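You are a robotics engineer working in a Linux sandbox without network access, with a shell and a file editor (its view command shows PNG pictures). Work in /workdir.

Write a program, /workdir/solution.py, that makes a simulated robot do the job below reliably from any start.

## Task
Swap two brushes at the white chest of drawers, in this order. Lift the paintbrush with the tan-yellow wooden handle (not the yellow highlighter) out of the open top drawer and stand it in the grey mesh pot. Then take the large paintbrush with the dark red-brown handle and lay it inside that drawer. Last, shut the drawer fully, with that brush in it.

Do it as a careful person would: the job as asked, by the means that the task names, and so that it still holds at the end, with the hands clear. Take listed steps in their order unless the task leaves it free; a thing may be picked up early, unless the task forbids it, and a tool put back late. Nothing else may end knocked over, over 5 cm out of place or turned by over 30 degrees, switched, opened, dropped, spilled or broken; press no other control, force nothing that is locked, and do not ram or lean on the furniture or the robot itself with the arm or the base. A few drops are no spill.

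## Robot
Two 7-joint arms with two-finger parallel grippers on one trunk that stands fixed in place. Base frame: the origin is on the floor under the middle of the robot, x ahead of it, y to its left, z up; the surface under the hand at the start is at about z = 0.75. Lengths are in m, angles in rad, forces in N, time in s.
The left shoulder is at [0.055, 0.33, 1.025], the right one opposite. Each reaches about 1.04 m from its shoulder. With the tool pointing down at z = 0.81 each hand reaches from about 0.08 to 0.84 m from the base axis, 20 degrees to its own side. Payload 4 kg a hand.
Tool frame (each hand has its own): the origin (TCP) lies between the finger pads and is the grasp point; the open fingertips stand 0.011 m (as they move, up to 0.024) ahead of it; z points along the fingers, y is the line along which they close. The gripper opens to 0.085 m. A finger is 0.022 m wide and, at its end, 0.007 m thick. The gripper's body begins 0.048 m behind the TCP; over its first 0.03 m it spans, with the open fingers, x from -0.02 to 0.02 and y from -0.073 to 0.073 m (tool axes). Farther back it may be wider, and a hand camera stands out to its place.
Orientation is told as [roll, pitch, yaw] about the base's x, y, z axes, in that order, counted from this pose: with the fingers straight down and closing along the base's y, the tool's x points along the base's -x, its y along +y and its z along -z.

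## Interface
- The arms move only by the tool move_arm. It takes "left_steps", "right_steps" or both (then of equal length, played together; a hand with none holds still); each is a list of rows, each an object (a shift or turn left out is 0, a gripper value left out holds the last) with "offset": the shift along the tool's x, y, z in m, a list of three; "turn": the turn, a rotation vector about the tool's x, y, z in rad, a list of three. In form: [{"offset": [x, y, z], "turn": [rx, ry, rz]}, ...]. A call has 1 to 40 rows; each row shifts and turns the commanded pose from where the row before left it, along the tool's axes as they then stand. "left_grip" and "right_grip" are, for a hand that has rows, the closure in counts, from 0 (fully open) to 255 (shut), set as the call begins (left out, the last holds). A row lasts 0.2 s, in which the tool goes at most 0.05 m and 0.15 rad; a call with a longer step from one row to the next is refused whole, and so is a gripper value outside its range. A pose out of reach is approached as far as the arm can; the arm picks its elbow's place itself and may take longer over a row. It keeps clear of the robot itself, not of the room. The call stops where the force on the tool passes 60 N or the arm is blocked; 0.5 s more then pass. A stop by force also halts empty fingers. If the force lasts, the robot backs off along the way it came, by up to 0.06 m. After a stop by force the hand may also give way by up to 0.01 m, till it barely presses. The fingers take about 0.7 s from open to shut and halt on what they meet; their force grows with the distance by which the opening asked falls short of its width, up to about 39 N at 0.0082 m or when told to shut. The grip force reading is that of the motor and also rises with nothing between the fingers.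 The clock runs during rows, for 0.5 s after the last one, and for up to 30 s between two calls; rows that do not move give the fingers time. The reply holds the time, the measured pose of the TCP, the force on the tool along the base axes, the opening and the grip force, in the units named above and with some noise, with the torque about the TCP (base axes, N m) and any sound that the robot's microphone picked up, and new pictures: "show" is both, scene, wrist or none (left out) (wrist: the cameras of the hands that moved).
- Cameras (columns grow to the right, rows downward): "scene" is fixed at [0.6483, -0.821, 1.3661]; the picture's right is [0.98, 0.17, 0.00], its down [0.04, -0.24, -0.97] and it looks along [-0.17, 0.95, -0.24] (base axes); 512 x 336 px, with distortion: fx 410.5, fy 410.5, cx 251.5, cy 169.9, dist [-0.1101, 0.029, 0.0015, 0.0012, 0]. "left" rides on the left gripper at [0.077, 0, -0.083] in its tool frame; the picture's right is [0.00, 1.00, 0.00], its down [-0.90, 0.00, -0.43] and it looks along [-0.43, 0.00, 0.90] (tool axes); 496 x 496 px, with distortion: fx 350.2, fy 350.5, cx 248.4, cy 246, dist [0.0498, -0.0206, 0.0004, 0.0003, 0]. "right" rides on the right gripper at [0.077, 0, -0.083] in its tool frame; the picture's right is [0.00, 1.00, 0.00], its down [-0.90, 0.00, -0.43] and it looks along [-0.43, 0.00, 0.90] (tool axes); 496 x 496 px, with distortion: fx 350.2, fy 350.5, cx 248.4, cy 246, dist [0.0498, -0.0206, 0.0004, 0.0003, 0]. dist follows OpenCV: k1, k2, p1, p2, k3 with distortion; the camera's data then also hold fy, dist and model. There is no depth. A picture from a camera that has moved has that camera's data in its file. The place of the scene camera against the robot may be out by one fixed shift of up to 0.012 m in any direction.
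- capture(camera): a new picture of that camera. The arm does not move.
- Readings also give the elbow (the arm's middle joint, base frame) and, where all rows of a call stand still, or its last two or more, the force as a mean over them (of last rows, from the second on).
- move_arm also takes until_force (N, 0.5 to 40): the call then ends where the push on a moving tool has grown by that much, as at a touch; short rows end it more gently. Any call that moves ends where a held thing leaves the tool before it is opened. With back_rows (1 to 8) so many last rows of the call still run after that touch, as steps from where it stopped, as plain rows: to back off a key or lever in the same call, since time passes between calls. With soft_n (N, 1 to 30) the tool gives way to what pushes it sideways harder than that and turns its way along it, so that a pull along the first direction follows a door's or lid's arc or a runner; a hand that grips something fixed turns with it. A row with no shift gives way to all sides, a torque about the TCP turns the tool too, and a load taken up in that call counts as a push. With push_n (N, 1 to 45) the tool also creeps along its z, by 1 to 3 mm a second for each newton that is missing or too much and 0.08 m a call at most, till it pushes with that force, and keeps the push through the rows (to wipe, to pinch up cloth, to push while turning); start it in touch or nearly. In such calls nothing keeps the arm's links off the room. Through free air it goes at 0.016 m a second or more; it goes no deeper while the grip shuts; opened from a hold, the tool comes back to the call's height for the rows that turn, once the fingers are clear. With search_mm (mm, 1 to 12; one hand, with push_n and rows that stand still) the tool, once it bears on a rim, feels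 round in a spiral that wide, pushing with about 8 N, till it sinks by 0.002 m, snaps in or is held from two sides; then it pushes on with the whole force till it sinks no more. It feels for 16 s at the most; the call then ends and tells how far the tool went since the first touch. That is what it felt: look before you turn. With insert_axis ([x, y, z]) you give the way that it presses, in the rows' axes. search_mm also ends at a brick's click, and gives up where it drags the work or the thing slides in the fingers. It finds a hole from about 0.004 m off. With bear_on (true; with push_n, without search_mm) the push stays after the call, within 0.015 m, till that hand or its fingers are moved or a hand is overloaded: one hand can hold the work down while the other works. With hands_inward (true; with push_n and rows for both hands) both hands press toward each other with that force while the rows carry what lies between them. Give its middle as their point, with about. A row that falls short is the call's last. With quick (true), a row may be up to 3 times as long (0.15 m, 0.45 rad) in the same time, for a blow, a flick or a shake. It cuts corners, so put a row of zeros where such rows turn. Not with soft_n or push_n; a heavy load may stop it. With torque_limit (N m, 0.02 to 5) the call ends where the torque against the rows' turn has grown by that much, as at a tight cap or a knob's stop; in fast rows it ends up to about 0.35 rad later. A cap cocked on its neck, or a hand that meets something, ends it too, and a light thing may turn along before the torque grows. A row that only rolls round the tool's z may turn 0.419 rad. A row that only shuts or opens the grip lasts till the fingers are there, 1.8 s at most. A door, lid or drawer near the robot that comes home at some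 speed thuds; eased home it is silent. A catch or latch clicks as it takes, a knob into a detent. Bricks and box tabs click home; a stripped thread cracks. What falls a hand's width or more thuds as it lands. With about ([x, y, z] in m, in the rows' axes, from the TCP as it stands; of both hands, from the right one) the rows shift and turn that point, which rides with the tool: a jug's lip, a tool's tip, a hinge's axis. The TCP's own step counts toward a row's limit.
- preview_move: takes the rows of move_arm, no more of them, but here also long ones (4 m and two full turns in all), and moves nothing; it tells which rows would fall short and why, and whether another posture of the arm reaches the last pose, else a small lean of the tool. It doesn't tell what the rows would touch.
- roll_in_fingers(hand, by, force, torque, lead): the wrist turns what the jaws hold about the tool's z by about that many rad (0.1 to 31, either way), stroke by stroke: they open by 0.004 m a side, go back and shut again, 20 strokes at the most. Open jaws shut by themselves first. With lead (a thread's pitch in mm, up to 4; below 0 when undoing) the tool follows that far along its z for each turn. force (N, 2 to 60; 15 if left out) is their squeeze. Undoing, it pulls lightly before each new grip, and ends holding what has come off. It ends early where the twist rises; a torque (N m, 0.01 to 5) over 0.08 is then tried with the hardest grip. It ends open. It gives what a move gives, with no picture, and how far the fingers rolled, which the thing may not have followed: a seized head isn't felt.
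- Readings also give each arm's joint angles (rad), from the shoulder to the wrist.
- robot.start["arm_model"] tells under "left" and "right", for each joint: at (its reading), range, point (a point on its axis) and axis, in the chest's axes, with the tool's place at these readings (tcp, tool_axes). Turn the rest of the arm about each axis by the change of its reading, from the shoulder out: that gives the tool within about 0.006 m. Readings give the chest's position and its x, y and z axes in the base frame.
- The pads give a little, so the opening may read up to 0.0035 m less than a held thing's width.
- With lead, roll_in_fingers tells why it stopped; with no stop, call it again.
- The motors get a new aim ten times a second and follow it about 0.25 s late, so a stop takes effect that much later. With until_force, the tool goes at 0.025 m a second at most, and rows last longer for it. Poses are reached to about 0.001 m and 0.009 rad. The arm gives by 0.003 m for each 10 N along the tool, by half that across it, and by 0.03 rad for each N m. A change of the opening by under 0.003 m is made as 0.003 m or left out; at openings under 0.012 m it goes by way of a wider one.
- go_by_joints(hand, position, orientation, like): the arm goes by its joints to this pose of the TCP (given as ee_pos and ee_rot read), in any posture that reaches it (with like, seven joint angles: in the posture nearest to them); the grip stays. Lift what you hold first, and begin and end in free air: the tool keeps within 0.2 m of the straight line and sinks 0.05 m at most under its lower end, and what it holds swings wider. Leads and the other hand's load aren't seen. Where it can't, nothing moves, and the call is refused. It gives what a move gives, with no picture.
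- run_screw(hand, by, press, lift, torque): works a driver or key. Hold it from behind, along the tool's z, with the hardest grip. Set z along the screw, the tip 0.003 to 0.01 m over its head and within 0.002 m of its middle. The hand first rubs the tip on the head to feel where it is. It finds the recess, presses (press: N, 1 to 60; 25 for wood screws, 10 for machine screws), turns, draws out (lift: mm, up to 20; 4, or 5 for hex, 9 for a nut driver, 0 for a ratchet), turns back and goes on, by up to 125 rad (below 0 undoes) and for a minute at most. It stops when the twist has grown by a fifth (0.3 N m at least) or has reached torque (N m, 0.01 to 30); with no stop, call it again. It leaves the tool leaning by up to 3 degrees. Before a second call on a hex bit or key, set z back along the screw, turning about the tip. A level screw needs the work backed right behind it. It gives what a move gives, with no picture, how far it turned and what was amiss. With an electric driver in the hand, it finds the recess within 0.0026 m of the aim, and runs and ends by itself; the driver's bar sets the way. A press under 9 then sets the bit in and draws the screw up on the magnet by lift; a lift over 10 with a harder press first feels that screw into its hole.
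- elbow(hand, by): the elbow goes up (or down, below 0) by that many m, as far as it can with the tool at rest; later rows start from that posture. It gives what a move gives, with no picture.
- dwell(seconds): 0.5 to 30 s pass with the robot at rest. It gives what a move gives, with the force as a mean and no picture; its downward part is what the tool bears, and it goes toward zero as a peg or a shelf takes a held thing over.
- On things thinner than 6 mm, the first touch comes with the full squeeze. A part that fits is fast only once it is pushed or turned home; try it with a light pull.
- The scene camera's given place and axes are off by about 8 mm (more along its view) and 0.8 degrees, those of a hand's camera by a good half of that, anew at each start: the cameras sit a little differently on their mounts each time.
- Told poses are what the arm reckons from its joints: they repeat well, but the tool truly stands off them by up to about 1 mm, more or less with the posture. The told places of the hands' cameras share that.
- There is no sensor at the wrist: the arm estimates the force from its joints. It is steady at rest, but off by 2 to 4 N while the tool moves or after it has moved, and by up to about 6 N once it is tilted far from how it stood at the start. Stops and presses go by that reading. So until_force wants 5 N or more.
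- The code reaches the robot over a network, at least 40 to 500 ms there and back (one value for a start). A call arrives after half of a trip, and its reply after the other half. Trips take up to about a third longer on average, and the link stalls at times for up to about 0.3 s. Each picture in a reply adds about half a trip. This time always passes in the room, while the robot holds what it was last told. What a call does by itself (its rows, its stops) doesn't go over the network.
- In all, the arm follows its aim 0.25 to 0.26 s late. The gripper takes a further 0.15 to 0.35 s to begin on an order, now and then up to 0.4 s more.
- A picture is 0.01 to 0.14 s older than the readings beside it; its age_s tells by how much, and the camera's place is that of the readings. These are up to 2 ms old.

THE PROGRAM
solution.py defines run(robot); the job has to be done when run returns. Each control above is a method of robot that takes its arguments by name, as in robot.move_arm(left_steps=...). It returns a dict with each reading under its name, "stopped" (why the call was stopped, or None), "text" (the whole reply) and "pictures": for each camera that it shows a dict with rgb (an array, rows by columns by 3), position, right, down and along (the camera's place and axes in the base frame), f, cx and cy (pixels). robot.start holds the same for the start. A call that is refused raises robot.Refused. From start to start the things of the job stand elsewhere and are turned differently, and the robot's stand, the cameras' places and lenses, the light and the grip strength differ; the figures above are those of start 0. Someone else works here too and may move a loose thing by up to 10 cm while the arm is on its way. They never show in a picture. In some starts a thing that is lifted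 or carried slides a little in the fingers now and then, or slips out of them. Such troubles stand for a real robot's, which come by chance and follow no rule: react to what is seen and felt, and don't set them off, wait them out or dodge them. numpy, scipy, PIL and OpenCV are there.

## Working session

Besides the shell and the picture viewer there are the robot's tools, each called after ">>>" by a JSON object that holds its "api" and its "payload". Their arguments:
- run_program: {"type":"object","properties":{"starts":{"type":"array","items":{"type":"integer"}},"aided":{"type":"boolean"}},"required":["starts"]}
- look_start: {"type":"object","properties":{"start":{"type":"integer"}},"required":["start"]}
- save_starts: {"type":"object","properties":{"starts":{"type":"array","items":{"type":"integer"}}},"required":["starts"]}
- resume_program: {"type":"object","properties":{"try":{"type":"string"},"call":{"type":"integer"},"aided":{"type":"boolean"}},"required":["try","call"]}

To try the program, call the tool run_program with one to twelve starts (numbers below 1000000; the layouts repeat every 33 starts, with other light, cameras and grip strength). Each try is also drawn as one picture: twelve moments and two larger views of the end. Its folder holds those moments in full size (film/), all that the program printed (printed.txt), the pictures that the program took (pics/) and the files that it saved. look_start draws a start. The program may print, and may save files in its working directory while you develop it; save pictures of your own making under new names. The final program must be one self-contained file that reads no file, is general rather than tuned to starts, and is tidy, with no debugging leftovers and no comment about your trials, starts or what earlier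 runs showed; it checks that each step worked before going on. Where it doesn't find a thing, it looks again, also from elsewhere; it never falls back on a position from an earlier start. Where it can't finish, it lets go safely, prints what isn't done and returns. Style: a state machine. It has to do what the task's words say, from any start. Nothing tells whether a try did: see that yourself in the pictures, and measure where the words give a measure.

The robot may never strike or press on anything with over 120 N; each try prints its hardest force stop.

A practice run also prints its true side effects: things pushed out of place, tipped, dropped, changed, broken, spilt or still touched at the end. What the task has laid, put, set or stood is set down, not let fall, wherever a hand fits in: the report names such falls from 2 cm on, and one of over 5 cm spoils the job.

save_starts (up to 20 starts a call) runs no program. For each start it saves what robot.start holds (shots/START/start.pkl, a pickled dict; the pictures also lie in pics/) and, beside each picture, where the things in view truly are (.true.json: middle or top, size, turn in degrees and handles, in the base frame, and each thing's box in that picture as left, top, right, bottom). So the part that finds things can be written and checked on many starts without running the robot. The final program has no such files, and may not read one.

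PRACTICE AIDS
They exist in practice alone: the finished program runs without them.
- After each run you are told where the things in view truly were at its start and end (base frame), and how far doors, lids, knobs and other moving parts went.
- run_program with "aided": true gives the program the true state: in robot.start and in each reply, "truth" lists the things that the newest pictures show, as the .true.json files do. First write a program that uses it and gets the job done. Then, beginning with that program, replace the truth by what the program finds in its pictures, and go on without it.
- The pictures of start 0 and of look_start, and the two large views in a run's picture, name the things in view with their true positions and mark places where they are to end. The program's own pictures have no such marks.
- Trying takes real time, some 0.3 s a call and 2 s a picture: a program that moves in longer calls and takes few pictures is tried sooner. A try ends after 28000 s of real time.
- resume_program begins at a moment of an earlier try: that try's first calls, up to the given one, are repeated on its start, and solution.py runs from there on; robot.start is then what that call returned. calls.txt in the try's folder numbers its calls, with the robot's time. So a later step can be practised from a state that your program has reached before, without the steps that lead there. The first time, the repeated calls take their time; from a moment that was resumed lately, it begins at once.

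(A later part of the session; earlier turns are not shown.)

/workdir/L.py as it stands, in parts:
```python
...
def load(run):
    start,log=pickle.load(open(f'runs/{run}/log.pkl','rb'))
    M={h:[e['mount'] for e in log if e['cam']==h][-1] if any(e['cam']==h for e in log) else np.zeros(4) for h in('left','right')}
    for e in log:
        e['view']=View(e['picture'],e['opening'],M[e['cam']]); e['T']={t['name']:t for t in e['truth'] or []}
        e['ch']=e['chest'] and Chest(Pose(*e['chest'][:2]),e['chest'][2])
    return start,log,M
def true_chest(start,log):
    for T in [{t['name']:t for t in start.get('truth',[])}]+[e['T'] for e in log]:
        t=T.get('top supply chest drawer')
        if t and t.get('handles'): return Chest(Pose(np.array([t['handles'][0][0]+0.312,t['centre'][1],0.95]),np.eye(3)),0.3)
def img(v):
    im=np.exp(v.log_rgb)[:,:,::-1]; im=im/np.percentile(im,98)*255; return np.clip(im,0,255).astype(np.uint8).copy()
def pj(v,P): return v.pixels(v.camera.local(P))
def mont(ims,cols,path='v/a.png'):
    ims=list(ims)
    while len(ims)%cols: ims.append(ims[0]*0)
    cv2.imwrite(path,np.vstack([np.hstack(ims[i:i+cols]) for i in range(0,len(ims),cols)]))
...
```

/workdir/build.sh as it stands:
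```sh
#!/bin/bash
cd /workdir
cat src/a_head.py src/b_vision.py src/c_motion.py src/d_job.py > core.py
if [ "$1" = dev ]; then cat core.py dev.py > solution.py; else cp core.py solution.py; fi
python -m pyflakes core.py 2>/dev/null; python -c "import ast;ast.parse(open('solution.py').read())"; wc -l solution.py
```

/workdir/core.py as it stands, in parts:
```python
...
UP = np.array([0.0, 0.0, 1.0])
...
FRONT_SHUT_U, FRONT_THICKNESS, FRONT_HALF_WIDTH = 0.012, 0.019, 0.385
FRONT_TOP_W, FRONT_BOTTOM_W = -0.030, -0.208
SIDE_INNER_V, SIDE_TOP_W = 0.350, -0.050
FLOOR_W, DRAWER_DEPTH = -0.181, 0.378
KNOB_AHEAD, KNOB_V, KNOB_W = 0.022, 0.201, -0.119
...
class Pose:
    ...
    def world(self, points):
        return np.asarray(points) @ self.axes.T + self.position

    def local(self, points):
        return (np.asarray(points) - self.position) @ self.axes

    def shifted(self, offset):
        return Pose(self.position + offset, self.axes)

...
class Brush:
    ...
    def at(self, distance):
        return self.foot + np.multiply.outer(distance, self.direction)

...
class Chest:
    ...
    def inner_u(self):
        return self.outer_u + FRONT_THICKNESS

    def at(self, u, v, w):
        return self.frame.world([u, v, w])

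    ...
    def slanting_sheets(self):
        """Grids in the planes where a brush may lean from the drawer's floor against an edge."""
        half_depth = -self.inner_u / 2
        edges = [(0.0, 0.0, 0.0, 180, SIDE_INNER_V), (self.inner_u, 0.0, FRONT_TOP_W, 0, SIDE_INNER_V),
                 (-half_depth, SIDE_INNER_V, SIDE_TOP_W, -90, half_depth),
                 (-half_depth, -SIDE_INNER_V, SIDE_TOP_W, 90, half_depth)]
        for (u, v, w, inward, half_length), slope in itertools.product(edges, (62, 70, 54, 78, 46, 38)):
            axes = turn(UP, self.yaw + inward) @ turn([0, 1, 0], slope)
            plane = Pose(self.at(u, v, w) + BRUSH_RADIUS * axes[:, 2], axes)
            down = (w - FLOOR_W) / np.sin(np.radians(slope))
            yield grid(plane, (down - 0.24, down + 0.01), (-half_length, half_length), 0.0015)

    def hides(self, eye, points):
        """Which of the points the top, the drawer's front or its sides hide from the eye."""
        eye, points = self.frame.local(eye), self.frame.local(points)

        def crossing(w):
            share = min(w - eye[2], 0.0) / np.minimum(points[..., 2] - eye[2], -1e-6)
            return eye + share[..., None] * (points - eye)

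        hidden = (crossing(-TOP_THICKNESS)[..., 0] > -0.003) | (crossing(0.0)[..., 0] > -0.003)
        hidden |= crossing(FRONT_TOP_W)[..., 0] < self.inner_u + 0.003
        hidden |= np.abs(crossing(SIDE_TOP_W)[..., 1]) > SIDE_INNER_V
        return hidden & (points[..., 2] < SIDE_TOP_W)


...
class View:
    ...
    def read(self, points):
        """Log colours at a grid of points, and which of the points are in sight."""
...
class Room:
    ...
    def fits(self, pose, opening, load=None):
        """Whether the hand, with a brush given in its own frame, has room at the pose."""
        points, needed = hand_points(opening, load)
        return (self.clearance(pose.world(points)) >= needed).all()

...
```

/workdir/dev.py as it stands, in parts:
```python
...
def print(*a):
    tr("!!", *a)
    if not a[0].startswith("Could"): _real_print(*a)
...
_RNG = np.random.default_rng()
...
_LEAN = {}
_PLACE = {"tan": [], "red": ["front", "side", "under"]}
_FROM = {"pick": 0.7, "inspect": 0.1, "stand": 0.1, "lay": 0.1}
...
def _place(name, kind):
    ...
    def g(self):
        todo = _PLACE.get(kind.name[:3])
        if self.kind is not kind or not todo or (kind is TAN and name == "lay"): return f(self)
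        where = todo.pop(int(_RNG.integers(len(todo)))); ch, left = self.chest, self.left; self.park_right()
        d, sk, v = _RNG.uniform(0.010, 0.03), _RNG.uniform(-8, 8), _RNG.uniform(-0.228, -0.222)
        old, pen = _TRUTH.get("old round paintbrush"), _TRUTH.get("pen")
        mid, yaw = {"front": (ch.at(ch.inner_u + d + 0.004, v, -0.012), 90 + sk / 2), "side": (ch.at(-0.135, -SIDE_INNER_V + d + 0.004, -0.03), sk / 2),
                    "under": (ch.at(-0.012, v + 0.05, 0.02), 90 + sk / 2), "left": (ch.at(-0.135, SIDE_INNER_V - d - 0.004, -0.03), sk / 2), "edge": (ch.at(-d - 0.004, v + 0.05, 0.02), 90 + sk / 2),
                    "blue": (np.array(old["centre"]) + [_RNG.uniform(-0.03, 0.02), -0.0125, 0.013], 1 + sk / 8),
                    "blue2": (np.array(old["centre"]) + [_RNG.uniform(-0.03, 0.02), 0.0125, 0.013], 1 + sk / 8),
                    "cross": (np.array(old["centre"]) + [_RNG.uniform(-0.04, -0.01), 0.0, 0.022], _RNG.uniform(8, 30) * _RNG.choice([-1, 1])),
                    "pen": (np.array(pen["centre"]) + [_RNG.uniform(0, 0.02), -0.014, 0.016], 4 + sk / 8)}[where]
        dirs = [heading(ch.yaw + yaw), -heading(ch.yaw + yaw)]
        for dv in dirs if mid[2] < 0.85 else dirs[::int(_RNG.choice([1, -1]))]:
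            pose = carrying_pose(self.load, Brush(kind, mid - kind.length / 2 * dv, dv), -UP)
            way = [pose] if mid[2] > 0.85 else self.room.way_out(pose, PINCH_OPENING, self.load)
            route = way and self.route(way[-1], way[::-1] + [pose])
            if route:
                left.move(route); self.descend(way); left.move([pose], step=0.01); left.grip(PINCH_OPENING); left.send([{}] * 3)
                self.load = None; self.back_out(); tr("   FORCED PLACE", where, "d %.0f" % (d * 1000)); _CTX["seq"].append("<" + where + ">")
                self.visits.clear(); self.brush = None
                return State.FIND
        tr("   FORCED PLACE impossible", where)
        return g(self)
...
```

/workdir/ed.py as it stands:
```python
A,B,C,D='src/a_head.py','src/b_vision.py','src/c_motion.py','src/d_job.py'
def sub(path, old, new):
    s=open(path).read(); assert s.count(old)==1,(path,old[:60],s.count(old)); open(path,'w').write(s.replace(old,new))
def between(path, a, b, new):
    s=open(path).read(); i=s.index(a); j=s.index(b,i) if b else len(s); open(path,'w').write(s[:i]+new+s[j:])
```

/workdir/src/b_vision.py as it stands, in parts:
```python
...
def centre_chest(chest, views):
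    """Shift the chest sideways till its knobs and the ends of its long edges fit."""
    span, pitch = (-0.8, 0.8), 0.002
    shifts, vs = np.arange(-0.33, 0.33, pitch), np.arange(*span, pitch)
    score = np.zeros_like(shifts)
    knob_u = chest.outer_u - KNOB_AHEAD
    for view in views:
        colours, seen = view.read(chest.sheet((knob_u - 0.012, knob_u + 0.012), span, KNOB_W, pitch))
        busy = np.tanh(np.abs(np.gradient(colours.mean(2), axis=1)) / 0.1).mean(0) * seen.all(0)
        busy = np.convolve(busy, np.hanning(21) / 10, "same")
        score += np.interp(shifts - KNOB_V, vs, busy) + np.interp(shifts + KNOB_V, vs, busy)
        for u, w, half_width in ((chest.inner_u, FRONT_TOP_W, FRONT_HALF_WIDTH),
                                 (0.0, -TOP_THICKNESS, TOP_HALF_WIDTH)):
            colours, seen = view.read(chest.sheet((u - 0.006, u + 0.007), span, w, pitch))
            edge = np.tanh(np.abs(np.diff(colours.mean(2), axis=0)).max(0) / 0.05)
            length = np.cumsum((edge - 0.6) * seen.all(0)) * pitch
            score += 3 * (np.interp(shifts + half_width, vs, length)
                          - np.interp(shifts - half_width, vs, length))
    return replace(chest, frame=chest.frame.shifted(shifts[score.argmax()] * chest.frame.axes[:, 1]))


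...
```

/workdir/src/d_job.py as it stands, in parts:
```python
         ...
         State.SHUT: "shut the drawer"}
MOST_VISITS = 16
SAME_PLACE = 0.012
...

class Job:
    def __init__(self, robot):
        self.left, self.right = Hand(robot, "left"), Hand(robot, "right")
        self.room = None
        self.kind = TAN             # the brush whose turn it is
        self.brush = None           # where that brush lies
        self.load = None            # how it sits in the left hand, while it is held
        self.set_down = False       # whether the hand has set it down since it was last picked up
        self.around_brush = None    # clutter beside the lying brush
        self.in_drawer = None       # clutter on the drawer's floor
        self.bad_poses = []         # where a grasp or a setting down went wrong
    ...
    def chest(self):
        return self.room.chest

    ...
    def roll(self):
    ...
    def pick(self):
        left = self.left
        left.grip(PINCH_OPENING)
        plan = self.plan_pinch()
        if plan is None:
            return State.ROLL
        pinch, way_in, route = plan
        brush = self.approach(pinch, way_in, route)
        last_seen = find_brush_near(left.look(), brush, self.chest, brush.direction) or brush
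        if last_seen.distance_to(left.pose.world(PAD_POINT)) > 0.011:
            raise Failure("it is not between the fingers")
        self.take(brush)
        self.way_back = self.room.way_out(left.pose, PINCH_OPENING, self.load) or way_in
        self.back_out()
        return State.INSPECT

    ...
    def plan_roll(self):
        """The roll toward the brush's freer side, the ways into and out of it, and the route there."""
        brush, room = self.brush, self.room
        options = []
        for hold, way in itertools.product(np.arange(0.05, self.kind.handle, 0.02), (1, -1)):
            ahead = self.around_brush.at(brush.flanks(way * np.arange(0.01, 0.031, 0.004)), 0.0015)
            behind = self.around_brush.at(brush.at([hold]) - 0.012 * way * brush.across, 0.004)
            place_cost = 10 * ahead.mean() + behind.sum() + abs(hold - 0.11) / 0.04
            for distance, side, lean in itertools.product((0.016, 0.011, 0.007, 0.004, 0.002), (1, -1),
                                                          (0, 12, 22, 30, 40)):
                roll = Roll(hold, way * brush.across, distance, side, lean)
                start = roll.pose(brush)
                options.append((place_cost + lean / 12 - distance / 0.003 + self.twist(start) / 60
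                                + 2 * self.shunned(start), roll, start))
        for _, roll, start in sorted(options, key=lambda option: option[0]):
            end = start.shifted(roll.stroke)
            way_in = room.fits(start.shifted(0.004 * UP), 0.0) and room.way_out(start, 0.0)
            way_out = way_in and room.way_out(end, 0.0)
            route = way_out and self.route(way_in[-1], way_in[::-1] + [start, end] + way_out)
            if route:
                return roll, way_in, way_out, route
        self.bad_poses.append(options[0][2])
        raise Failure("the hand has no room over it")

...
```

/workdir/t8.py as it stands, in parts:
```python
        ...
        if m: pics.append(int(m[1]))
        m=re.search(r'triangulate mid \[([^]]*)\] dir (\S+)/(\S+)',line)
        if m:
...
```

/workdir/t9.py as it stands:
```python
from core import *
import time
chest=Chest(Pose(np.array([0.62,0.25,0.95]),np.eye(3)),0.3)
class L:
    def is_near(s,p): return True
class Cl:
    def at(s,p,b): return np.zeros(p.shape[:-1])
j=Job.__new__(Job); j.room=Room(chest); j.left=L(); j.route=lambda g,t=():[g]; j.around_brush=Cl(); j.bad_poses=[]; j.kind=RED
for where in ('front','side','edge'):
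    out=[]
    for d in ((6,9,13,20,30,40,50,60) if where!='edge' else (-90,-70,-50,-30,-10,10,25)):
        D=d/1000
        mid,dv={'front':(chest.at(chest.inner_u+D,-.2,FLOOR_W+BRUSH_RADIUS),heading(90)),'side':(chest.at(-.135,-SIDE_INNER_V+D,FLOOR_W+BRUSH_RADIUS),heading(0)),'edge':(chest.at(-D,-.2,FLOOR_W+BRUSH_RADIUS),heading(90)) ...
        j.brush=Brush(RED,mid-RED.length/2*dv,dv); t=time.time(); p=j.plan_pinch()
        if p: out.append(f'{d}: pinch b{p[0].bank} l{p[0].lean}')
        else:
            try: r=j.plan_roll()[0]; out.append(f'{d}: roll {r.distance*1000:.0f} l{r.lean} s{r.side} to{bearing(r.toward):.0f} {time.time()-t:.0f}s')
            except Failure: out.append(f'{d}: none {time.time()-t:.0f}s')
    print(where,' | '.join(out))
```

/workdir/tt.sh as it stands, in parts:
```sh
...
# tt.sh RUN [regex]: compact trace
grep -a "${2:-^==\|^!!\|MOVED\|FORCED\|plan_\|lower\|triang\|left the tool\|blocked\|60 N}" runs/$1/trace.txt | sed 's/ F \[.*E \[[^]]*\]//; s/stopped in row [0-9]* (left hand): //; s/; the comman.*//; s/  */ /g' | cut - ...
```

```bash
cd /workdir && f(){ grep -a 'FORCED PLACE\|^!! Could\|plan_pinch\|plan_roll\|triang\|lower\|until_force=14' runs/$1/trace.txt | sed 's/  */ /g; s/cpu.*//; s/!! Could not [^:]*: /!! /; s/route.*//; s/plan_pinch/P/; s/triangulate mid/T/; s/ op .* E \[[^]]*\]//; s/stopped in row [0-9]* (left hand): //' | grep -av "P None" | cut -c1-112; }; f 021_start100 | sed -n '/PLACE under/,$p' | head -40; echo ------; f 021_start106 | sed -n '/PLACE side/,$p' | head -20; grep -a fit_chest runs/021_start10[06]/trace.txt | cut -c1-140
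```

```text
 FORCED PLACE under d 16
 T [585.9 50.1 773.4] dir -70.0/0.7 ERR [-0.1 -0.9 -0.6] true -70.0/36
 plan_roll 110 toward -160 side -1 lean 22 dist 16 
 182 l 37r until_force=14.0 -> [581.1 51.7 850.5] [ 0. -22. 20.] 
 lower short -1.0 
 192 l 12r until_force=14.0 -> [554. 38.8 798. ] [ -0. -22. 20.] 
 T [570.3 44.7 774.1] dir -72.3/0.7 ERR [-0.7 -0.3 0.1] true -72.0/144
 P 125 side 1 lean 8 bank 0 
 lower short 0.1 
 FORCED PLACE side d 15
 T [ 483.1 -111.1 774.8] dir 178.6/1.1 ERR [ 1.1 -0.1 0.8] true 178.0/36
 plan_roll 110 toward 89 side 1 lean 22 dist 16 
 294 l 37r until_force=14.0 -> [ 485.7 -108.1 850. ] [-0. 22. 88.] 
 lower short -0.5 
 305 l 12r until_force=14.0 -> [486.2 -77.2 797.5] [ 0. 22. 89.] 
 T [483.3 -98.7 774.8] dir 177.0/1.7 ERR [1.3 0.3 0.8] true 177.0/179
 plan_roll 110 toward 87 side 1 lean 22 dist 16 
 339 l 37r until_force=14.0 -> [486.4 -95.2 849.7] [-0. 22. 87.] 
 lower short -0.1 
 350 l 12r until_force=14.0 -> [486.7 -65.5 798.5] [ 0. 22. 87.] 
 T [484.1 -85.8 774. ] dir 175.0/1.2 ERR [ 1.1 0.2 -0. ] true 175.0/36
 P 125 side -1 lean 0 bank 10 
 lower short -0.2 
 FORCED PLACE front d 24
 T [410.4 -29.3 773.6] dir -91.4/0.4 ERR [-0.6 -0.3 -0.4] true -92.0/36
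 plan_roll 110 toward -1 side 1 lean 30 dist 16 
 431 l 37r until_force=14.0 -> [417.6 -27.4 850.3] [-0. 30. -1.] 
!! it is not where it was.
 T [410.4 -28.8 775. ] dir -91.3/0.5 ERR [-0.6 0.2 1. ] true -92.0/36
 plan_roll 110 toward -1 side -1 lean 12 dist 16 
 lower short -0.6 
 472 l 12r until_force=14.0 -> [441.9 -31.1 801.1] [ 0. -12. 179.] 
 T [427.3 -30.2 772.6] dir -89.2/0.1 ERR [ 0.3 -0.2 -1.4] true -89.0/144
 P 125 side -1 lean 0 bank -5 
 lower short -0.1 
 lower short -4.0 
 T [514.6 17.1 773.3] dir -90.0/0.7 ERR [-0.4 0.1 -0.7] true -90.0/144
------
 FORCED PLACE side d 10
 T [436.1 -87.1 773.5] dir 178.6/1.1 ERR [ 4.1 -0.1 -0.5] true 179.0/72
 plan_roll 110 toward 89 side 1 lean 30 dist 7 
 308 l 37r until_force=14.0 -> [438.5 -72.2 909.5] [ 0. 30. 88.] the force on the tool changed by as muc 
!! the hand met something on its way down.
 T [435.8 -87.2 773.5] dir 178.5/1.4 ERR [ 3.8 -0.2 -0.5] true 179.0/72
 plan_roll 70 toward 89 side 1 lean 30 dist 7 
 338 l 37r until_force=14.0 -> [479.1 -72.9 910.3] [-1. 30. 88.] the force on the tool changed by as muc 
!! the hand met something on its way down.
 T [431.2 -86.7 775. ] dir 178.8/0.3 ERR [-0.8 0.3 1. ] true 179.0/72
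 plan_roll 150 toward 89 side 1 lean 30 dist 11 
 363 l 37r until_force=14.0 -> [393.9 -75. 911.6] [-1. 30. 89.] the force on the tool changed by as muc 
!! the hand met something on its way down.
 T [435.2 -86.9 774.6] dir 178.6/1.0 ERR [3.2 0.1 0.6] true 179.0/72
 plan_roll 110 toward 89 side -1 lean 30 dist 7 
 394 l 37r until_force=14.0 -> [437.3 -72.4 909.9] [ 0. -30. -91.] the force on the tool changed by as muc 
!! the hand met something on its way down.
 T [436.3 -87.5 773.5] dir 178.8/0.4 ERR [ 4.3 -0.5 -0.5] true 179.0/72
 plan_roll 110 toward 89 side 1 lean 30 dist 7 
 432 l 37r until_force=14.0 -> [439.1 -72.7 910.3] [-0. 30. 89.] the force on the tool changed by as muc 
runs/021_start100/trace.txt:      fit_chest [619.  198.6 949. ] yaw 0.0 open 0.299 ERR [-1.  -1.4 -1. ]
runs/021_start100/trace.txt:      fit_chest [618.  198.6 950. ] yaw 0.0 open 0.298 ERR [-2.  -1.4  0. ]
runs/021_start106/trace.txt:      fit_chest [570.  248.9 951. ] yaw 0.0 open 0.299 ERR [ 0.  -1.1  1. ]
runs/021_start106/trace.txt:      fit_chest [570.  248.9 950.9] yaw 0.0 open 0.299 ERR [ 0.  -1.1  0.9]
```

```bash
cd /workdir && cat > t10.py <<'E'
src=open('L.py').read(); exec(src[:src.index('def mont')])
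ims=[]
def draw(run,idx,crop):
    start,log,M=load(run); ch=true_chest(start,log); e=log[idx]; v=e['view']; S=3
    im=cv2.resize(img(v),None,fx=S,fy=S,interpolation=cv2.INTER_CUBIC)
    def dots(a,b,c):
        for p in pj(v,ch.frame.world(np.linspace(a,b,14))): cv2.circle(im,tuple(((p+.5)*S).astype(int)),2,c,-1)
    for V,c in((0.35,(0,0,255)),(0.3435,(0,160,0))):
        for w in (FLOOR_W,SIDE_TOP_W): dots((ch.inner_u,-V,w),(0,-V,w),c)
    for U,c in((0,(0,0,255)),(0.011,(0,160,0))):
        for w in (FLOOR_W,SIDE_TOP_W if U else FRONT_TOP_W): dots((ch.inner_u+U,-.35,w),(ch.inner_u+U,0,w),c)
    p=(pj(v,ch.at(*crop))*S).astype(int); p=np.clip(p,300,496*S-300); ims.append(im[p[1]-300:p[1]+300,p[0]-300:p[0]+300])
    print(run,e['tag'],ch.frame.local(v.camera.position)*1000)
start,log,M=load('021_start106'); ch=true_chest(start,log)
c=[(i,ch.frame.local(e['view'].camera.position)) for i,e in enumerate(log) if e['cam']=='left']
i=[i for i,p in c if p[1]<-0.24 and p[1]>-0.30 and p[2]<0.2][-1]; draw('021_start106',i,(-0.2,-0.34,-0.12))
start,log,M=load('021_start100'); ch=true_chest(start,log)
r=[i for i,e in enumerate(log) if e['tag'].endswith('roll')]; print(r); draw('021_start100',r[-1],(ch.inner_u,-0.23,-0.14))
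cv2.imwrite('v/a.png',np.hstack(ims))
E
python t10.py
```

```text
021_start106 73find [-226.5 -284.5  155.1]
[22, 32, 36, 46, 50]
021_start100 50roll [-109.6 -228.2  -27.3]
```

View /workdir/v/a.png

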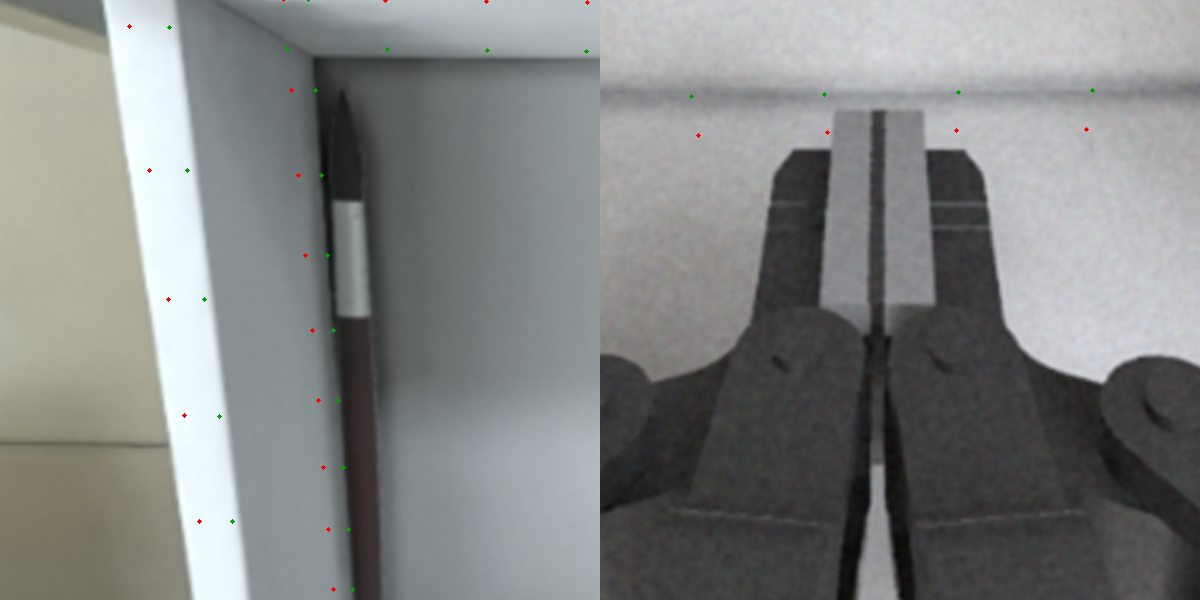

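```bash
cd /workdir && grep -n "inner_u\|SIDE_INNER_V\|DRAWER_DEPTH" src/b_vision.py src/c_motion.py src/d_job.py | cut -c1-150; python - <<'E'
from ed import *
sub(A,'SIDE_INNER_V, SIDE_TOP_W = 0.350, -0.050','SIDE_INNER_V, SIDE_TOP_W, SIDE_THICKNESS = 0.3435, -0.050, 0.012')
sub(A,'-0.181, 0.378','-0.181, 0.354')
sub(A,'''        return self.outer_u + FRONT_THICKNESS
''','''        """Where the drawer's inside begins: behind the front and a board like the sides."""
        return self.outer_u + FRONT_THICKNESS + SIDE_THICKNESS
''')
sub(A,'(self.inner_u, 0.0, FRONT_TOP_W, 0, SIDE_INNER_V)','(self.inner_u, 0.0, SIDE_TOP_W, 0, SIDE_INNER_V)')
sub(A,'''        hidden |= crossing(FRONT_TOP_W)[..., 0] < self.inner_u + 0.003
        hidden |= np.abs(crossing(SIDE_TOP_W)[..., 1]) > SIDE_INNER_V
''','''        hidden |= crossing(FRONT_TOP_W)[..., 0] < self.outer_u + FRONT_THICKNESS + 0.003
        at_rim = crossing(SIDE_TOP_W)
        hidden |= (at_rim[..., 0] < self.inner_u - 0.002) | (np.abs(at_rim[..., 1]) > SIDE_INNER_V + 0.002)
''')
sub(B,'''        for u, w, half_width in ((chest.inner_u, FRONT_TOP_W, FRONT_HALF_WIDTH),''','''        for u, w, half_width in ((chest.outer_u + FRONT_THICKNESS, FRONT_TOP_W, FRONT_HALF_WIDTH),''')
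sub('dev.py','"red": ["front", "side", "under"]','"red": ["front", "side"]')
sub('dev.py','_RNG.uniform(0.010, 0.03)','_RNG.uniform(0.006, 0.014)')
E
./build.sh dev; python t9.py; sed -n '/def _place/,/^_place/p' dev.py | grep -n '"front"' | cut -c1-200
```

```text
src/b_vision.py:160:        for u, w, half_width in ((chest.inner_u, FRONT_TOP_W, FRONT_HALF_WIDTH),
src/c_motion.py:161:        outer, inner = self.chest.outer_u, self.chest.inner_u
src/c_motion.py:162:        back = inner + DRAWER_DEPTH
src/c_motion.py:167:            [(inner, -FRONT_HALF_WIDTH, FLOOR_W), (back, -SIDE_INNER_V, SIDE_TOP_W)],
src/c_motion.py:168:            [(inner, SIDE_INNER_V, FLOOR_W), (back, FRONT_HALF_WIDTH, SIDE_TOP_W)],
src/c_motion.py:202:            slides = (chest.inner_u / 2 - middle_u) * np.array([1.0, 0.6, 0.0])
src/d_job.py:166:            return Pose(chest.at(chest.inner_u / 2, v, w) - axes @ self.load.middle * [1, 1, 0], axes)
src/d_job.py:624:            middle = chest.at(chest.inner_u / 2 + shift, v, FLOOR_W + BRUSH_RADIUS)
src/d_job.py:629:        slack = np.min([u - chest.inner_u, -u, SIDE_INNER_V - np.abs(v)], axis=(0, 1))
1758 solution.py
front 6: none 2s | 9: roll 4 l30 s-1 to-0 3s | 13: roll 7 l30 s-1 to-0 2s | 20: roll 16 l40 s1 to-0 2s | 30: roll 16 l22 s-1 to-0 2s | 40: roll 16 l22 s-1 to-0 2s | 50: roll 16 l30 s1 to-0 2s | 60: roll 16 l30 s1 to-0 2s
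side 6: none 2s | 9: roll 4 l30 s-1 to90 3s | 13: roll 7 l30 s1 to90 2s | 20: roll 16 l30 s1 to90 2s | 30: roll 16 l30 s1 to90 2s | 40: roll 16 l22 s1 to90 2s | 50: roll 16 l22 s1 to90 2s | 60: roll 16 l22 s1 to90 2s
edge -90: none 3s | -70: none 3s | -50: none 3s | -30: roll 16 l40 s-1 to180 3s | -10: roll 16 l40 s-1 to180 3s | 10: roll 16 l30 s-1 to180 3s | 25: roll 16 l22 s-1 to180 3s
9:        mid, yaw = {"front": (ch.at(ch.inner_u + d + 0.004, v, -0.012), 90 + sk / 2), "side": (ch.at(-0.135, -SIDE_INNER_V + d + 0.004, -0.03), sk / 2),
```

>>> {"api": "run_program", "payload": {"starts": [100,106,108], "aided": true}}

```text
start 100: the program ran to its end; ended at 639 s after 474 calls; force stops 0; side effects: none; picture: runs/022_start100/film.png
truly, at the start (base frame, m): mop paintbrush middle [0.51, 0.184, 0.775], turned -2.0 degrees; brush pot middle [0.765, 0.1, 0.999], turned -90.0 degrees; large round paintbrush middle [0.675, -0.002, 0.955], turned -90.0 degrees; top supply chest drawer inside top [0.539, 0.2, 0.769], turned -90.0 degrees; top supply chest drawer middle [0.478, 0.2, 0.81], slid to 0.3 (shut 0.0, open 0.343)
truly, at the end (base frame, m): mop paintbrush middle [0.787, 0.094, 1.037], turned -15.0 degrees; brush pot middle [0.766, 0.1, 0.999], turned -90.0 degrees; top supply chest drawer middle [0.778, 0.2, 0.81], slid to -0.0 (shut 0.0, open 0.343); spare rose paint pan middle [0.71, 0.22, 0.955], turned -72.0 degrees; spare sap green paint pan middle [0.71, 0.26, 0.955], turned -82.0 degrees; spare lemon yellow paint pan middle [0.71, 0.3, 0.955], turned -92.0 degrees
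truly, parts that move: top supply chest drawer slides from 0 (shut) to 343 (open) mm: 300 at the start, -0 to 300 on the way, -0 at the end
The job is done.
surv find pick insp stan revi find pick insp lay <front> find pick roll reco find pick roll reco find roll reco find pick roll find pick roll find pick roll find pick roll find pick insp lay find revi shut | t=639 previews 234 pics 59

start 106: the program ran to its end; ended at 687 s after 406 calls; force stops 0; side effects: none; picture: runs/022_start106/film.png
truly, at the start (base frame, m): mop paintbrush middle [0.46, 0.234, 0.775], turned -2.0 degrees; brush pot middle [0.715, 0.15, 0.999], turned -90.0 degrees; large round paintbrush middle [0.625, 0.048, 0.955], turned -90.0 degrees; top supply chest drawer inside top [0.489, 0.25, 0.769], turned -90.0 degrees; top supply chest drawer middle [0.428, 0.25, 0.81], slid to 0.3 (shut 0.0, open 0.343); spare sap green paint pan middle [0.66, 0.31, 0.955], turned -82.0 degrees; spare lemon yellow paint pan middle [0.66, 0.35, 0.955], turned -92.0 degrees; spare rose paint pan middle [0.66, 0.27, 0.955], turned -72.0 degrees; spare cerulean paint pan middle [0.66, 0.39, 0.955], turned -102.0 degrees
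truly, at the end (base frame, m): mop paintbrush middle [0.738, 0.149, 1.038], turned -17.0 degrees; brush pot middle [0.716, 0.15, 0.999], turned -90.0 degrees; top supply chest drawer middle [0.728, 0.25, 0.81], slid to -0.0 (shut 0.0, open 0.343); spare rose paint pan middle [0.66, 0.27, 0.955], turned -72.0 degrees; spare sap green paint pan middle [0.66, 0.31, 0.955], turned -82.0 degrees; spare lemon yellow paint pan middle [0.66, 0.35, 0.955], turned -92.0 degrees
truly, parts that move: top supply chest drawer slides from 0 (shut) to 343 (open) mm: 300 at the start, -0 to 300 on the way, -0 at the end
The job is done.
surv find pick insp stan revi find pick insp lay <front> find roll find pick roll find pick roll find pick roll find roll find pick roll find pick roll find pick roll find pick insp lay find revi shut | t=686 previews 144 pics 62

start 108: the program ran to its end; ended at 807 s after 451 calls; force stops 0; side effects: brush was dropped, not set down; large round paintbrush was let fall 16 cm into its place; picture: runs/022_start108/film.png
truly, at the start (base frame, m): mop paintbrush middle [0.51, 0.284, 0.775], turned -2.0 degrees; brush pot middle [0.765, 0.2, 0.999], turned -90.0 degrees; large round paintbrush middle [0.675, 0.098, 0.955], turned -90.0 degrees; top supply chest drawer inside top [0.539, 0.3, 0.769], turned -90.0 degrees; top supply chest drawer middle [0.478, 0.3, 0.81], slid to 0.3 (shut 0.0, open 0.343)
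truly, at the end (base frame, m): mop paintbrush middle [0.788, 0.199, 1.037], turned -12.0 degrees; brush pot middle [0.765, 0.2, 0.999], turned -90.0 degrees; top supply chest drawer middle [0.778, 0.3, 0.81], slid to 0.0 (shut 0.0, open 0.343); spare rose paint pan middle [0.71, 0.32, 0.955], turned -72.0 degrees; spare sap green paint pan middle [0.71, 0.36, 0.955], turned -82.0 degrees
truly, parts that move: top supply chest drawer slides from 0 (shut) to 343 (open) mm: 300 at the start, -0 to 300 on the way, 0 at the end
The red-brown brush stays where it fell, inside the drawer.
The job is done.
surv find pick insp stan revi find pick insp lay <front> find roll find pick roll find pick roll find pick roll reco find pick roll reco find pick roll reco find pick roll reco find pick roll reco find roll reco find pick roll reco find pick roll find roll find pick roll find revi shut | t=807 previews 130 pics 91
```

```bash
cd /workdir && f(){ grep -a 'FORCED PLACE\|^!! Could\|plan_pinch\|plan_roll\|triang' runs/$1/trace.txt | sed 's/  */ /g; s/cpu.*//; s/!! Could not [^:]*: /!! /; s/route.*//; s/plan_pinch/P/; s/triangulate mid/T/; s/plan_roll/R/; s/toward /to/; s/ dir.*ERR/ E/; s/ true.*//; s/stopped in row [0-9]* (left hand): //' | grep -av "P None" | sed -n '/PLACE/,$p' | cut -c1-70 | tr '\n' '|'; echo; }; f 022_start108; echo; f 022_start100; grep -a preview runs/022_start100/trace.txt | sed 's/[0-9.]\+/N/g' | sort | uniq -c | sort -rn | head -3 | cut -c1-170
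```

```text
 FORCED PLACE impossible side| FORCED PLACE front d 8| T [373.5 72.3 775.8] E [1.5 0.3 1.8]| R 90 to-2 side -1 lean 30 dist 7 | T [372.7 72.1 774.1] E [1.7 0.1 0.1]| R 130 to-2 side -1 lean 30 dist 4 | T [373.3 73.3 777.1] E [2.3 1.3 3.1]| R 50 to-2 side -1 lean 30 dist 7 | T [377.4 73. 776.2] E [1.4 1. 2.2]| R 70 to-0 side 1 lean 40 dist 16 |!! it is not where it was.| T [377.4 72.2 776. ] E [1.4 0.2 2. ]| R 50 to-0 side 1 lean 40 dist 16 |!! it is not where it was.| T [378.2 71.6 776.3] E [ 2.2 -0.4 2.3]| R 110 to-0 side 1 lean 40 dist 16 |!! it is not where it was.| T [378. 72. 778.6] E [2. 0. 4.6]| R 150 to-0 side 1 lean 40 dist 16 |!! it is not where it was.| T [378. 71.8 779.6] E [ 2. -0.2 5.6]| R 110 to-0 side 1 lean 40 dist 16 |!! it is not where it was.| T [378. 71.9 778.6] E [ 2. -0.1 4.6]| R 150 to-0 side 1 lean 40 dist 16 |!! it is not where it was.| T [377.8 72. 777.3] E [1.8 0. 3.3]| R 90 to-0 side 1 lean 40 dist 16 |!! it is not where it was.| T [377.5 72.6 776.6] E [1.5 0.6 2.6]| R 110 to-0 side -1 lean 30 dist 11 | T [387.2 72.2 776.7] E [1.2 0.2 2.7]| R 150 to1 side -1 lean 22 dist 11 | T [396.9 72.8 776.9] E [0.9 0.8 2.9]| R 110 to-1 side -1 lean 22 dist 16 | T [403.3 71.5 776.5] E [ 0.3 -0.5 2.5]|

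 FORCED PLACE impossible side| FORCED PLACE front d 7| T [383.9 -30.3 777.8] E [-0.1 -1.3 3.8]| R 110 to3 side 1 lean 40 dist 16 |!! it is not where it was.| T [383.8 -29.4 775.5] E [-0.2 -0.4 1.5]| R 150 to3 side 1 lean 40 dist 16 |!! it is not where it was.| T [384.1 -29.3 775.8] E [ 0.1 -0.3 1.8]| R 130 to3 side 1 lean 40 dist 16 |!! it is not where it was.| T [384.1 -30.2 775.8] E [ 0.1 -1.2 1.8]| R 110 to3 side -1 lean 22 dist 7 | T [389.8 -29.2 776.3] E [-0.2 -0.2 2.3]| R 90 to2 side -1 lean 22 dist 16 | T [404.7 -27.2 774.1] E [-0.3 0.8 0.1]| R 110 to1 side -1 lean 22 dist 16 | T [420.4 -27.5 778.1] E [-0.6 -0.5 4.1]| R 110 to-2 side -1 lean 12 dist 16 | T [436.9 -27.1 773.6] E [-0.1 -0.1 -0.4]| P 125 side 1 lean 0 bank -5 | T [520.6 17.9 772.4] E [-0.4 -1.1 -1.6]|
     45    preview left hand would fall short: row N, N, N, N, N, N, N, N, N, N, N, N (row N: joint N, N at its end (N is at the shoulder); short by N
     26    preview left hand would fall short: row N, N, N, N, N, N, N, N, N, N, N (row N: joint N, N at its end (N is at the shoulder); short by N m 
     22    preview left hand would fall short: row N, N, N, N, N, N, N, N, N, N, N, N, N, N, N, N, N (row N: joint N, N at its end (N is at the sho
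```

```bash
cd /workdir && python - <<'E'
import pickle,cv2,numpy as np
start,log=pickle.load(open('/workdir/runs/022_start108/log.pkl','rb'))
r=[e for e in log if e['tag'].endswith('roll')]
cv2.imwrite('/workdir/v/a.png',np.hstack([cv2.resize(np.clip(e['picture']['rgb'][:,:,::-1]*1.4,0,255).astype(np.uint8),(330,330)) for e in (r[2],r[4])]))
E
```

```text
(no output)
```

View /workdir/v/a.png

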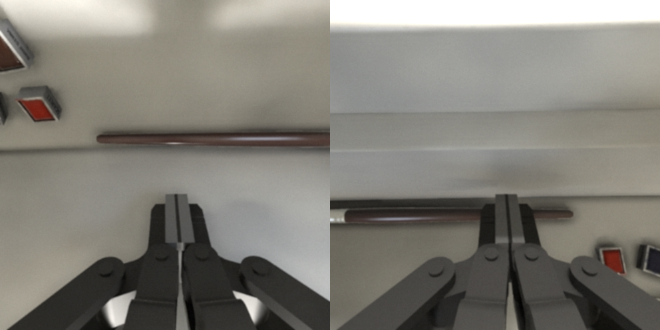

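```bash
cd /workdir && python - <<'E'
from ed import *
sub(D,'''            for distance, side, lean in itertools.product((0.016, 0.011, 0.007, 0.004, 0.002), (1, -1),
                                                          (0, 12, 22, 30, 40)):
''','''            for distance, (side, lean) in itertools.product((0.016, 0.011, 0.007, 0.004), ROLL_POSTURES):
''')
sub(D,'''

class Job:''','''# Side and lean of a Roll in which the hand's camera has the brush in sight.
ROLL_POSTURES = [(1, 0), (1, 12), (1, 22), (-1, 0), (-1, 12), (-1, 22), (-1, 30), (-1, 40)]


class Job:''')
sub(D,'MOST_VISITS = 16','MOST_VISITS = 20')
sub(D,'''room.fits(start.shifted(0.004 * UP), 0.0) and''','''room.fits(start.shifted(0.004 * UP + 0.001 * roll.toward), 0.0) and''')
sub('dev.py','"tan": [], "red": ["front", "side"]','"tan": [str(_RNG.choice(["blue", "blue2", "pen"]))], "red": ["front", "side"]')
sub('dev.py','(ch.at(-0.135, -SIDE_INNER_V + d + 0.004, -0.03), sk / 2)','(ch.at(-0.129, -SIDE_INNER_V + d + 0.004, -0.01), sk / 2)')
E
./build.sh dev; python t9.py | cut -c1-150
```

```text
1759 solution.py
front 6: none 2s | 9: roll 4 l30 s-1 to-0 3s | 13: roll 7 l30 s-1 to-0 3s | 20: roll 16 l30 s-1 to-0 2s | 30: roll 16 l22 s-1 to-0 2s | 40: roll 16 l2
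side 6: none 3s | 9: roll 4 l30 s-1 to90 3s | 13: roll 7 l30 s-1 to90 3s | 20: roll 16 l30 s-1 to90 3s | 30: roll 16 l22 s-1 to90 3s | 40: roll 16 l22
edge -90: none 3s | -70: none 3s | -50: none 3s | -30: roll 16 l40 s-1 to180 3s | -10: roll 16 l40 s-1 to180 3s | 10: roll 16 l30 s-1 to180 3s | 25: r
```

>>> {"api": "run_program", "payload": {"starts": [100,106,108], "aided": true}}

```text
start 100: the program ran to its end; ended at 899 s after 495 calls; force stops 0; side effects: none; picture: runs/023_start100/film.png
truly, at the start (base frame, m): mop paintbrush middle [0.51, 0.184, 0.775], turned -2.0 degrees; brush pot middle [0.765, 0.1, 0.999], turned -90.0 degrees; large round paintbrush middle [0.675, -0.002, 0.955], turned -90.0 degrees; top supply chest drawer inside top [0.539, 0.2, 0.769], turned -90.0 degrees; top supply chest drawer middle [0.478, 0.2, 0.81], slid to 0.3 (shut 0.0, open 0.343)
truly, at the end (base frame, m): mop paintbrush middle [0.787, 0.092, 1.038], turned -15.0 degrees; brush pot middle [0.766, 0.099, 0.999], turned -90.0 degrees; top supply chest drawer middle [0.778, 0.2, 0.81], slid to -0.0 (shut 0.0, open 0.343); spare rose paint pan middle [0.71, 0.22, 0.955], turned -72.0 degrees; spare sap green paint pan middle [0.71, 0.26, 0.955], turned -82.0 degrees; spare lemon yellow paint pan middle [0.71, 0.3, 0.955], turned -92.0 degrees
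truly, parts that move: top supply chest drawer slides from 0 (shut) to 343 (open) mm: 300 at the start, -0 to 300 on the way, -0 at the end
The job is done.
surv find pick insp stan <pen> find roll find roll find roll find pick insp stan revi find pick insp lay <side> find pick roll find pick roll find pick roll find pick roll find pick roll find pick insp lay <front> find pick roll find pick roll find pick insp lay find revi shut | t=899 previews 138 pics 84

start 106: the program ran to its end; ended at 921 s after 490 calls; force stops 0; side effects: brush was dropped, not set down; large round paintbrush was let fall 14 cm into its place; picture: runs/023_start106/film.png
truly, at the start (base frame, m): mop paintbrush middle [0.46, 0.234, 0.775], turned -2.0 degrees; brush pot middle [0.715, 0.15, 0.999], turned -90.0 degrees; large round paintbrush middle [0.625, 0.048, 0.955], turned -90.0 degrees; top supply chest drawer inside top [0.489, 0.25, 0.769], turned -90.0 degrees; top supply chest drawer middle [0.428, 0.25, 0.81], slid to 0.3 (shut 0.0, open 0.343); spare sap green paint pan middle [0.66, 0.31, 0.955], turned -82.0 degrees; spare lemon yellow paint pan middle [0.66, 0.35, 0.955], turned -92.0 degrees; spare rose paint pan middle [0.66, 0.27, 0.955], turned -72.0 degrees; spare cerulean paint pan middle [0.66, 0.39, 0.955], turned -102.0 degrees
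truly, at the end (base frame, m): mop paintbrush middle [0.737, 0.146, 1.038], turned -16.0 degrees; brush pot middle [0.715, 0.15, 0.999], turned -90.0 degrees; top supply chest drawer middle [0.728, 0.25, 0.81], slid to -0.0 (shut 0.0, open 0.343); spare rose paint pan middle [0.66, 0.27, 0.955], turned -72.0 degrees; spare sap green paint pan middle [0.66, 0.31, 0.955], turned -82.0 degrees; spare lemon yellow paint pan middle [0.66, 0.35, 0.955], turned -92.0 degrees
truly, parts that move: top supply chest drawer slides from 0 (shut) to 343 (open) mm: 300 at the start, -0 to 300 on the way, -0 at the end
The red-brown brush stays where it fell, inside the drawer.
The job is done.
surv find pick insp stan revi find pick insp lay <side> find roll reco find pick roll find pick roll find roll find pick roll find pick roll find pick roll find pick roll reco find pick roll reco find roll find pick roll reco find pick roll reco find roll find pick roll find pick roll reco find roll reco find pick roll find revi shut | t=921 previews 129 pics 93

start 108: the program ran to its end; ended at 727 s after 380 calls; force stops 0; side effects: none; picture: runs/023_start108/film.png
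truly, at the start (base frame, m): mop paintbrush middle [0.51, 0.284, 0.775], turned -2.0 degrees; brush pot middle [0.765, 0.2, 0.999], turned -90.0 degrees; large round paintbrush middle [0.675, 0.098, 0.955], turned -90.0 degrees; top supply chest drawer inside top [0.539, 0.3, 0.769], turned -90.0 degrees; top supply chest drawer middle [0.478, 0.3, 0.81], slid to 0.3 (shut 0.0, open 0.343)
truly, at the end (base frame, m): mop paintbrush middle [0.788, 0.198, 1.038], turned -8.0 degrees; brush pot middle [0.765, 0.2, 0.999], turned -90.0 degrees; top supply chest drawer middle [0.778, 0.3, 0.81], slid to 0.0 (shut 0.0, open 0.343); spare rose paint pan middle [0.71, 0.32, 0.955], turned -72.0 degrees; spare sap green paint pan middle [0.71, 0.36, 0.955], turned -82.0 degrees
truly, parts that move: top supply chest drawer slides from 0 (shut) to 343 (open) mm: 300 at the start, -0 to 300 on the way, 0 at the end
The red-brown brush has slipped out of the fingers.
The red-brown brush has slipped out of the fingers.
The red-brown brush has slipped out of the fingers.
The job is done.
surv find pick insp stan <blue2> find pick insp stan revi find pick insp lay <front> find pick roll find pick roll find roll find pick roll find pick roll find pick insp lay reco find pick reco find pick reco find pick insp lay find revi shut | t=727 previews 83 pics 73
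```

```bash
cd /workdir && f(){ grep -a 'FORCED PLACE\|^!! Could\|plan_roll\|triang\|lower' runs/$1/trace.txt | sed 's/  */ /g; s/cpu.*//; s/!! Could not [^:]*: /!! /; s/route.*//; s/triangulate mid/T/; s/plan_roll/R/; s/toward /to/; s/ dir.*ERR/ E/; s/ true.*//; s/lower short/s/; s/stopped in row [0-9]* (left hand): //' | sed -n '/PLACE/,$p' | cut -c1-60 | tr '\n' '|'; echo; }; f 023_start106 | cut -c1-1700; grep -a fit_chest runs/023_start106/trace.txt | tail -1
```

```text
 FORCED PLACE impossible blue| s 0.7 | T [625.9 48.3 955.3] E [0.9 0.3 0.3]| s 0.1 | FORCED PLACE side d 7| T [451.8 -79.7 773.1] E [ 3.8 1.3 -0.9]| R 110 to94 side -1 lean 40 dist 16 |!! it is not where it was.| T [450. -79.5 774.4] E [2. 1.5 0.4]| R 150 to94 side -1 lean 30 dist 16 | s -0.7 | T [449.2 -78.2 775.2] E [1.2 1.8 1.2]| R 70 to92 side -1 lean 40 dist 16 | s -2.7 | T [450.6 -77.1 774.1] E [2.6 0.9 0.1]| R 130 to96 side -1 lean 30 dist 16 | s -0.6 | T [454.1 -77.7 770.4] E [ 6.1 0.3 -3.6]| R 150 to94 side -1 lean 30 dist 16 | s -0.8 | T [451.7 -76.7 772.4] E [ 3.7 1.3 -1.6]| R 110 to93 side -1 lean 30 dist 16 | s -0.8 | T [448.5 -73.1 776.7] E [0.5 1.9 2.7]| R 70 to94 side -1 lean 30 dist 16 | s -2.2 | T [451.1 -71.3 778.7] E [3.1 1.7 4.7]| R 110 to95 side 1 lean 22 dist 16 |!! it is not where it was.| T [451.3 -71.3 779.2] E [3.3 1.7 5.2]| R 150 to95 side 1 lean 22 dist 16 |!! it is not where it was.| T [451.3 -71.7 778.5] E [3.3 1.3 4.5]| R 110 to95 side -1 lean 22 dist 16 | s -4.6 | T [451.2 -71.6 778.5] E [3.2 1.4 4.5]| R 70 to95 side 1 lean 22 dist 16 |!! it is not where it was.| T [450.9 -71.7 778.3] E [2.9 1.3 4.3]| R 110 to95 side 1 lean 22 dist 16 |!! it is not where it was.| T [451.3 -71.6 779. ] E [3.3 1.4 5. ]| R 150 to95 side -1 lean 22 dist 16 | s -4.9 | T [452. -71.3 776.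 ] E [4. 1.7 2. ]| R 70 to96 side -1 lean 30 dist 16 | s -5.2 | T [451.2 -71.5 779.9] E [3.2 1.5 5.9]| R 150 to95 side 1 lean 22 dist 16 |!! it is not where it was.| T [451.6 -71.5 778.7] E [3.6 1.5 4.7]| R 70 to95 side 1 lean 22 dist 16 |!! it is not where it was.| T [451.4 -71.7 778.2] E [3.4 1.3 4.2]| R 110 to95 side -1 lean 22 dist 16 | s -5.1 | T [451.5 -71.7 778.2] E [3.5 1
      fit_chest [571.  248.7 950.6] yaw 0.0 open 0.300 ERR [ 1.  -1.3  0.6]
```

```bash
cd /workdir && sed -n '/PLACE side/,$p' runs/023_start106/trace.txt | grep -a "triang\|pic .*roll\|until_force\|plan_roll\|MOVED" | sed 's/ J \[.*E \[[^]]*\]//; s/stopped in row \([0-9]*\) (left hand): /row \1 /; s/  */ /g; s/op 0.0000//; s/until_force/uf/; s/route.*//' | cut -c1-125 | sed -n '6,36p'; python - <<'E'
import pickle,cv2,numpy as np
start,log=pickle.load(open('/workdir/runs/023_start106/log.pkl','rb'))
r=[e for e in log if e['tag'].endswith('roll')]
cv2.imwrite('/workdir/v/a.png',np.hstack([cv2.resize(np.clip(e['picture']['rgb'][:,:,::-1]*1.4,0,255).astype(np.uint8),(400,400)) for e in (r[1],r[4],r[9])]))
E
```

```text
 triangulate mid [450. -79.5 774.4] dir 4.3/1.0 ERR [2. 1.5 0.4] true 4.0/144
 plan_roll 150 toward 94 side -1 lean 30 dist 16 
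 211 l 37r uf=14.0 -> [485.4 -44.2 851.4] [ 0. -30. -86.]  F [0.7 0.2 1.2] 
 pic 26roll left
 214 l 10r uf=7.0 -> [485.8 -64.6 815.7] [ -0. -30. -86.]  F [-0.3 1.9 1.9] 
 218 l 12r uf=7.0 -> [485. -71.9 804.3] [ 0. -30. -85.]  F [1.5 1.7 0.7] row 12 the force on the tool changed by as muc 
 221 l 12r uf=14.0 -> [482.6 -44.2 795.7] [ 0. -30. -85.]  F [-0.1 0. 2.4] 
 triangulate mid [449.2 -78.2 775.2] dir 2.1/1.3 ERR [1.2 1.8 1.2] true 2.0/144
 plan_roll 70 toward 92 side -1 lean 40 dist 16 
 257 l 37r uf=14.0 -> [405. -28.9 845.8] [ 0. -40. -88.]  F [-1.2 0.3 2. ] 
 pic 30roll left
 261 l 12r uf=7.0 -> [406. -59.7 812.1] [ 0. -40. -88.]  F [-0.5 1.1 0. ] 
 264 l 12r uf=7.0 -> [406.9 -69.8 801.3] [ -0. -40. -87.]  F [-1.6 3.1 4.5] 
 268 l 12r uf=14.0 -> [405.9 -50.4 794.5] [ -0. -41. -88.]  F [0.6 2. 0.6] row 12 the force on the tool changed by as muc 
 triangulate mid [450.6 -77.1 774.1] dir 6.0/0.7 ERR [2.6 0.9 0.1] true 6.0/144
 plan_roll 130 toward 96 side -1 lean 30 dist 16 
 300 l 37r uf=14.0 -> [467.9 -68.8 850.7] [ 0. -30. -84.]  F [1. 1.2 0.9] 
 pic 34roll left
 304 l 9r uf=7.0 -> [466.6 -69.6 816.2] [ -0. -30. -84.]  F [-1.6 1.2 -0.9] 
 307 l 11r uf=7.0 -> [466.6 -68.9 804.2] [ -0. -30. -84.]  F [-1.1 -0.2 0.4] row 11 the force on the tool changed by as muc 
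 310 l 12r uf=14.0 -> [464. -40.9 795.8] [ -0. -30. -84.]  F [-0.7 0.2 3.5] 
 triangulate mid [454.1 -77.7 770.4] dir 3.5/0.5 ERR [ 6.1 0.3 -3.6] true 3.0/144
 plan_roll 150 toward 94 side -1 lean 30 dist 16 
 346 l 37r uf=14.0 -> [490.2 -67.5 851.3] [ -0. -30. -86.]  F [0.8 1.5 0.9] 
 pic 38roll left
 349 l 9r uf=7.0 -> [486.2 -68.5 816.9] [ 0. -30. -86.]  F [-0.7 1.9 2.1] 
 352 l 12r uf=7.0 -> [486.3 -68.7 804. ] [ 0. -30. -86.]  F [-1.2 2.7 6.3] 
 355 l 12r uf=14.0 -> [484.5 -43.5 795.7] [ 0. -31. -87.]  F [-0.2 -3. 7.7] 
 triangulate mid [451.7 -76.7 772.4] dir 3.2/0.4 ERR [ 3.7 1.3 -1.6] true 3.0/144
 plan_roll 110 toward 93 side -1 lean 30 dist 16 
 392 l 37r uf=14.0 -> [447.8 -43.6 850.2] [ 0. -30. -87.]  F [0.7 1.4 1.2] 
```

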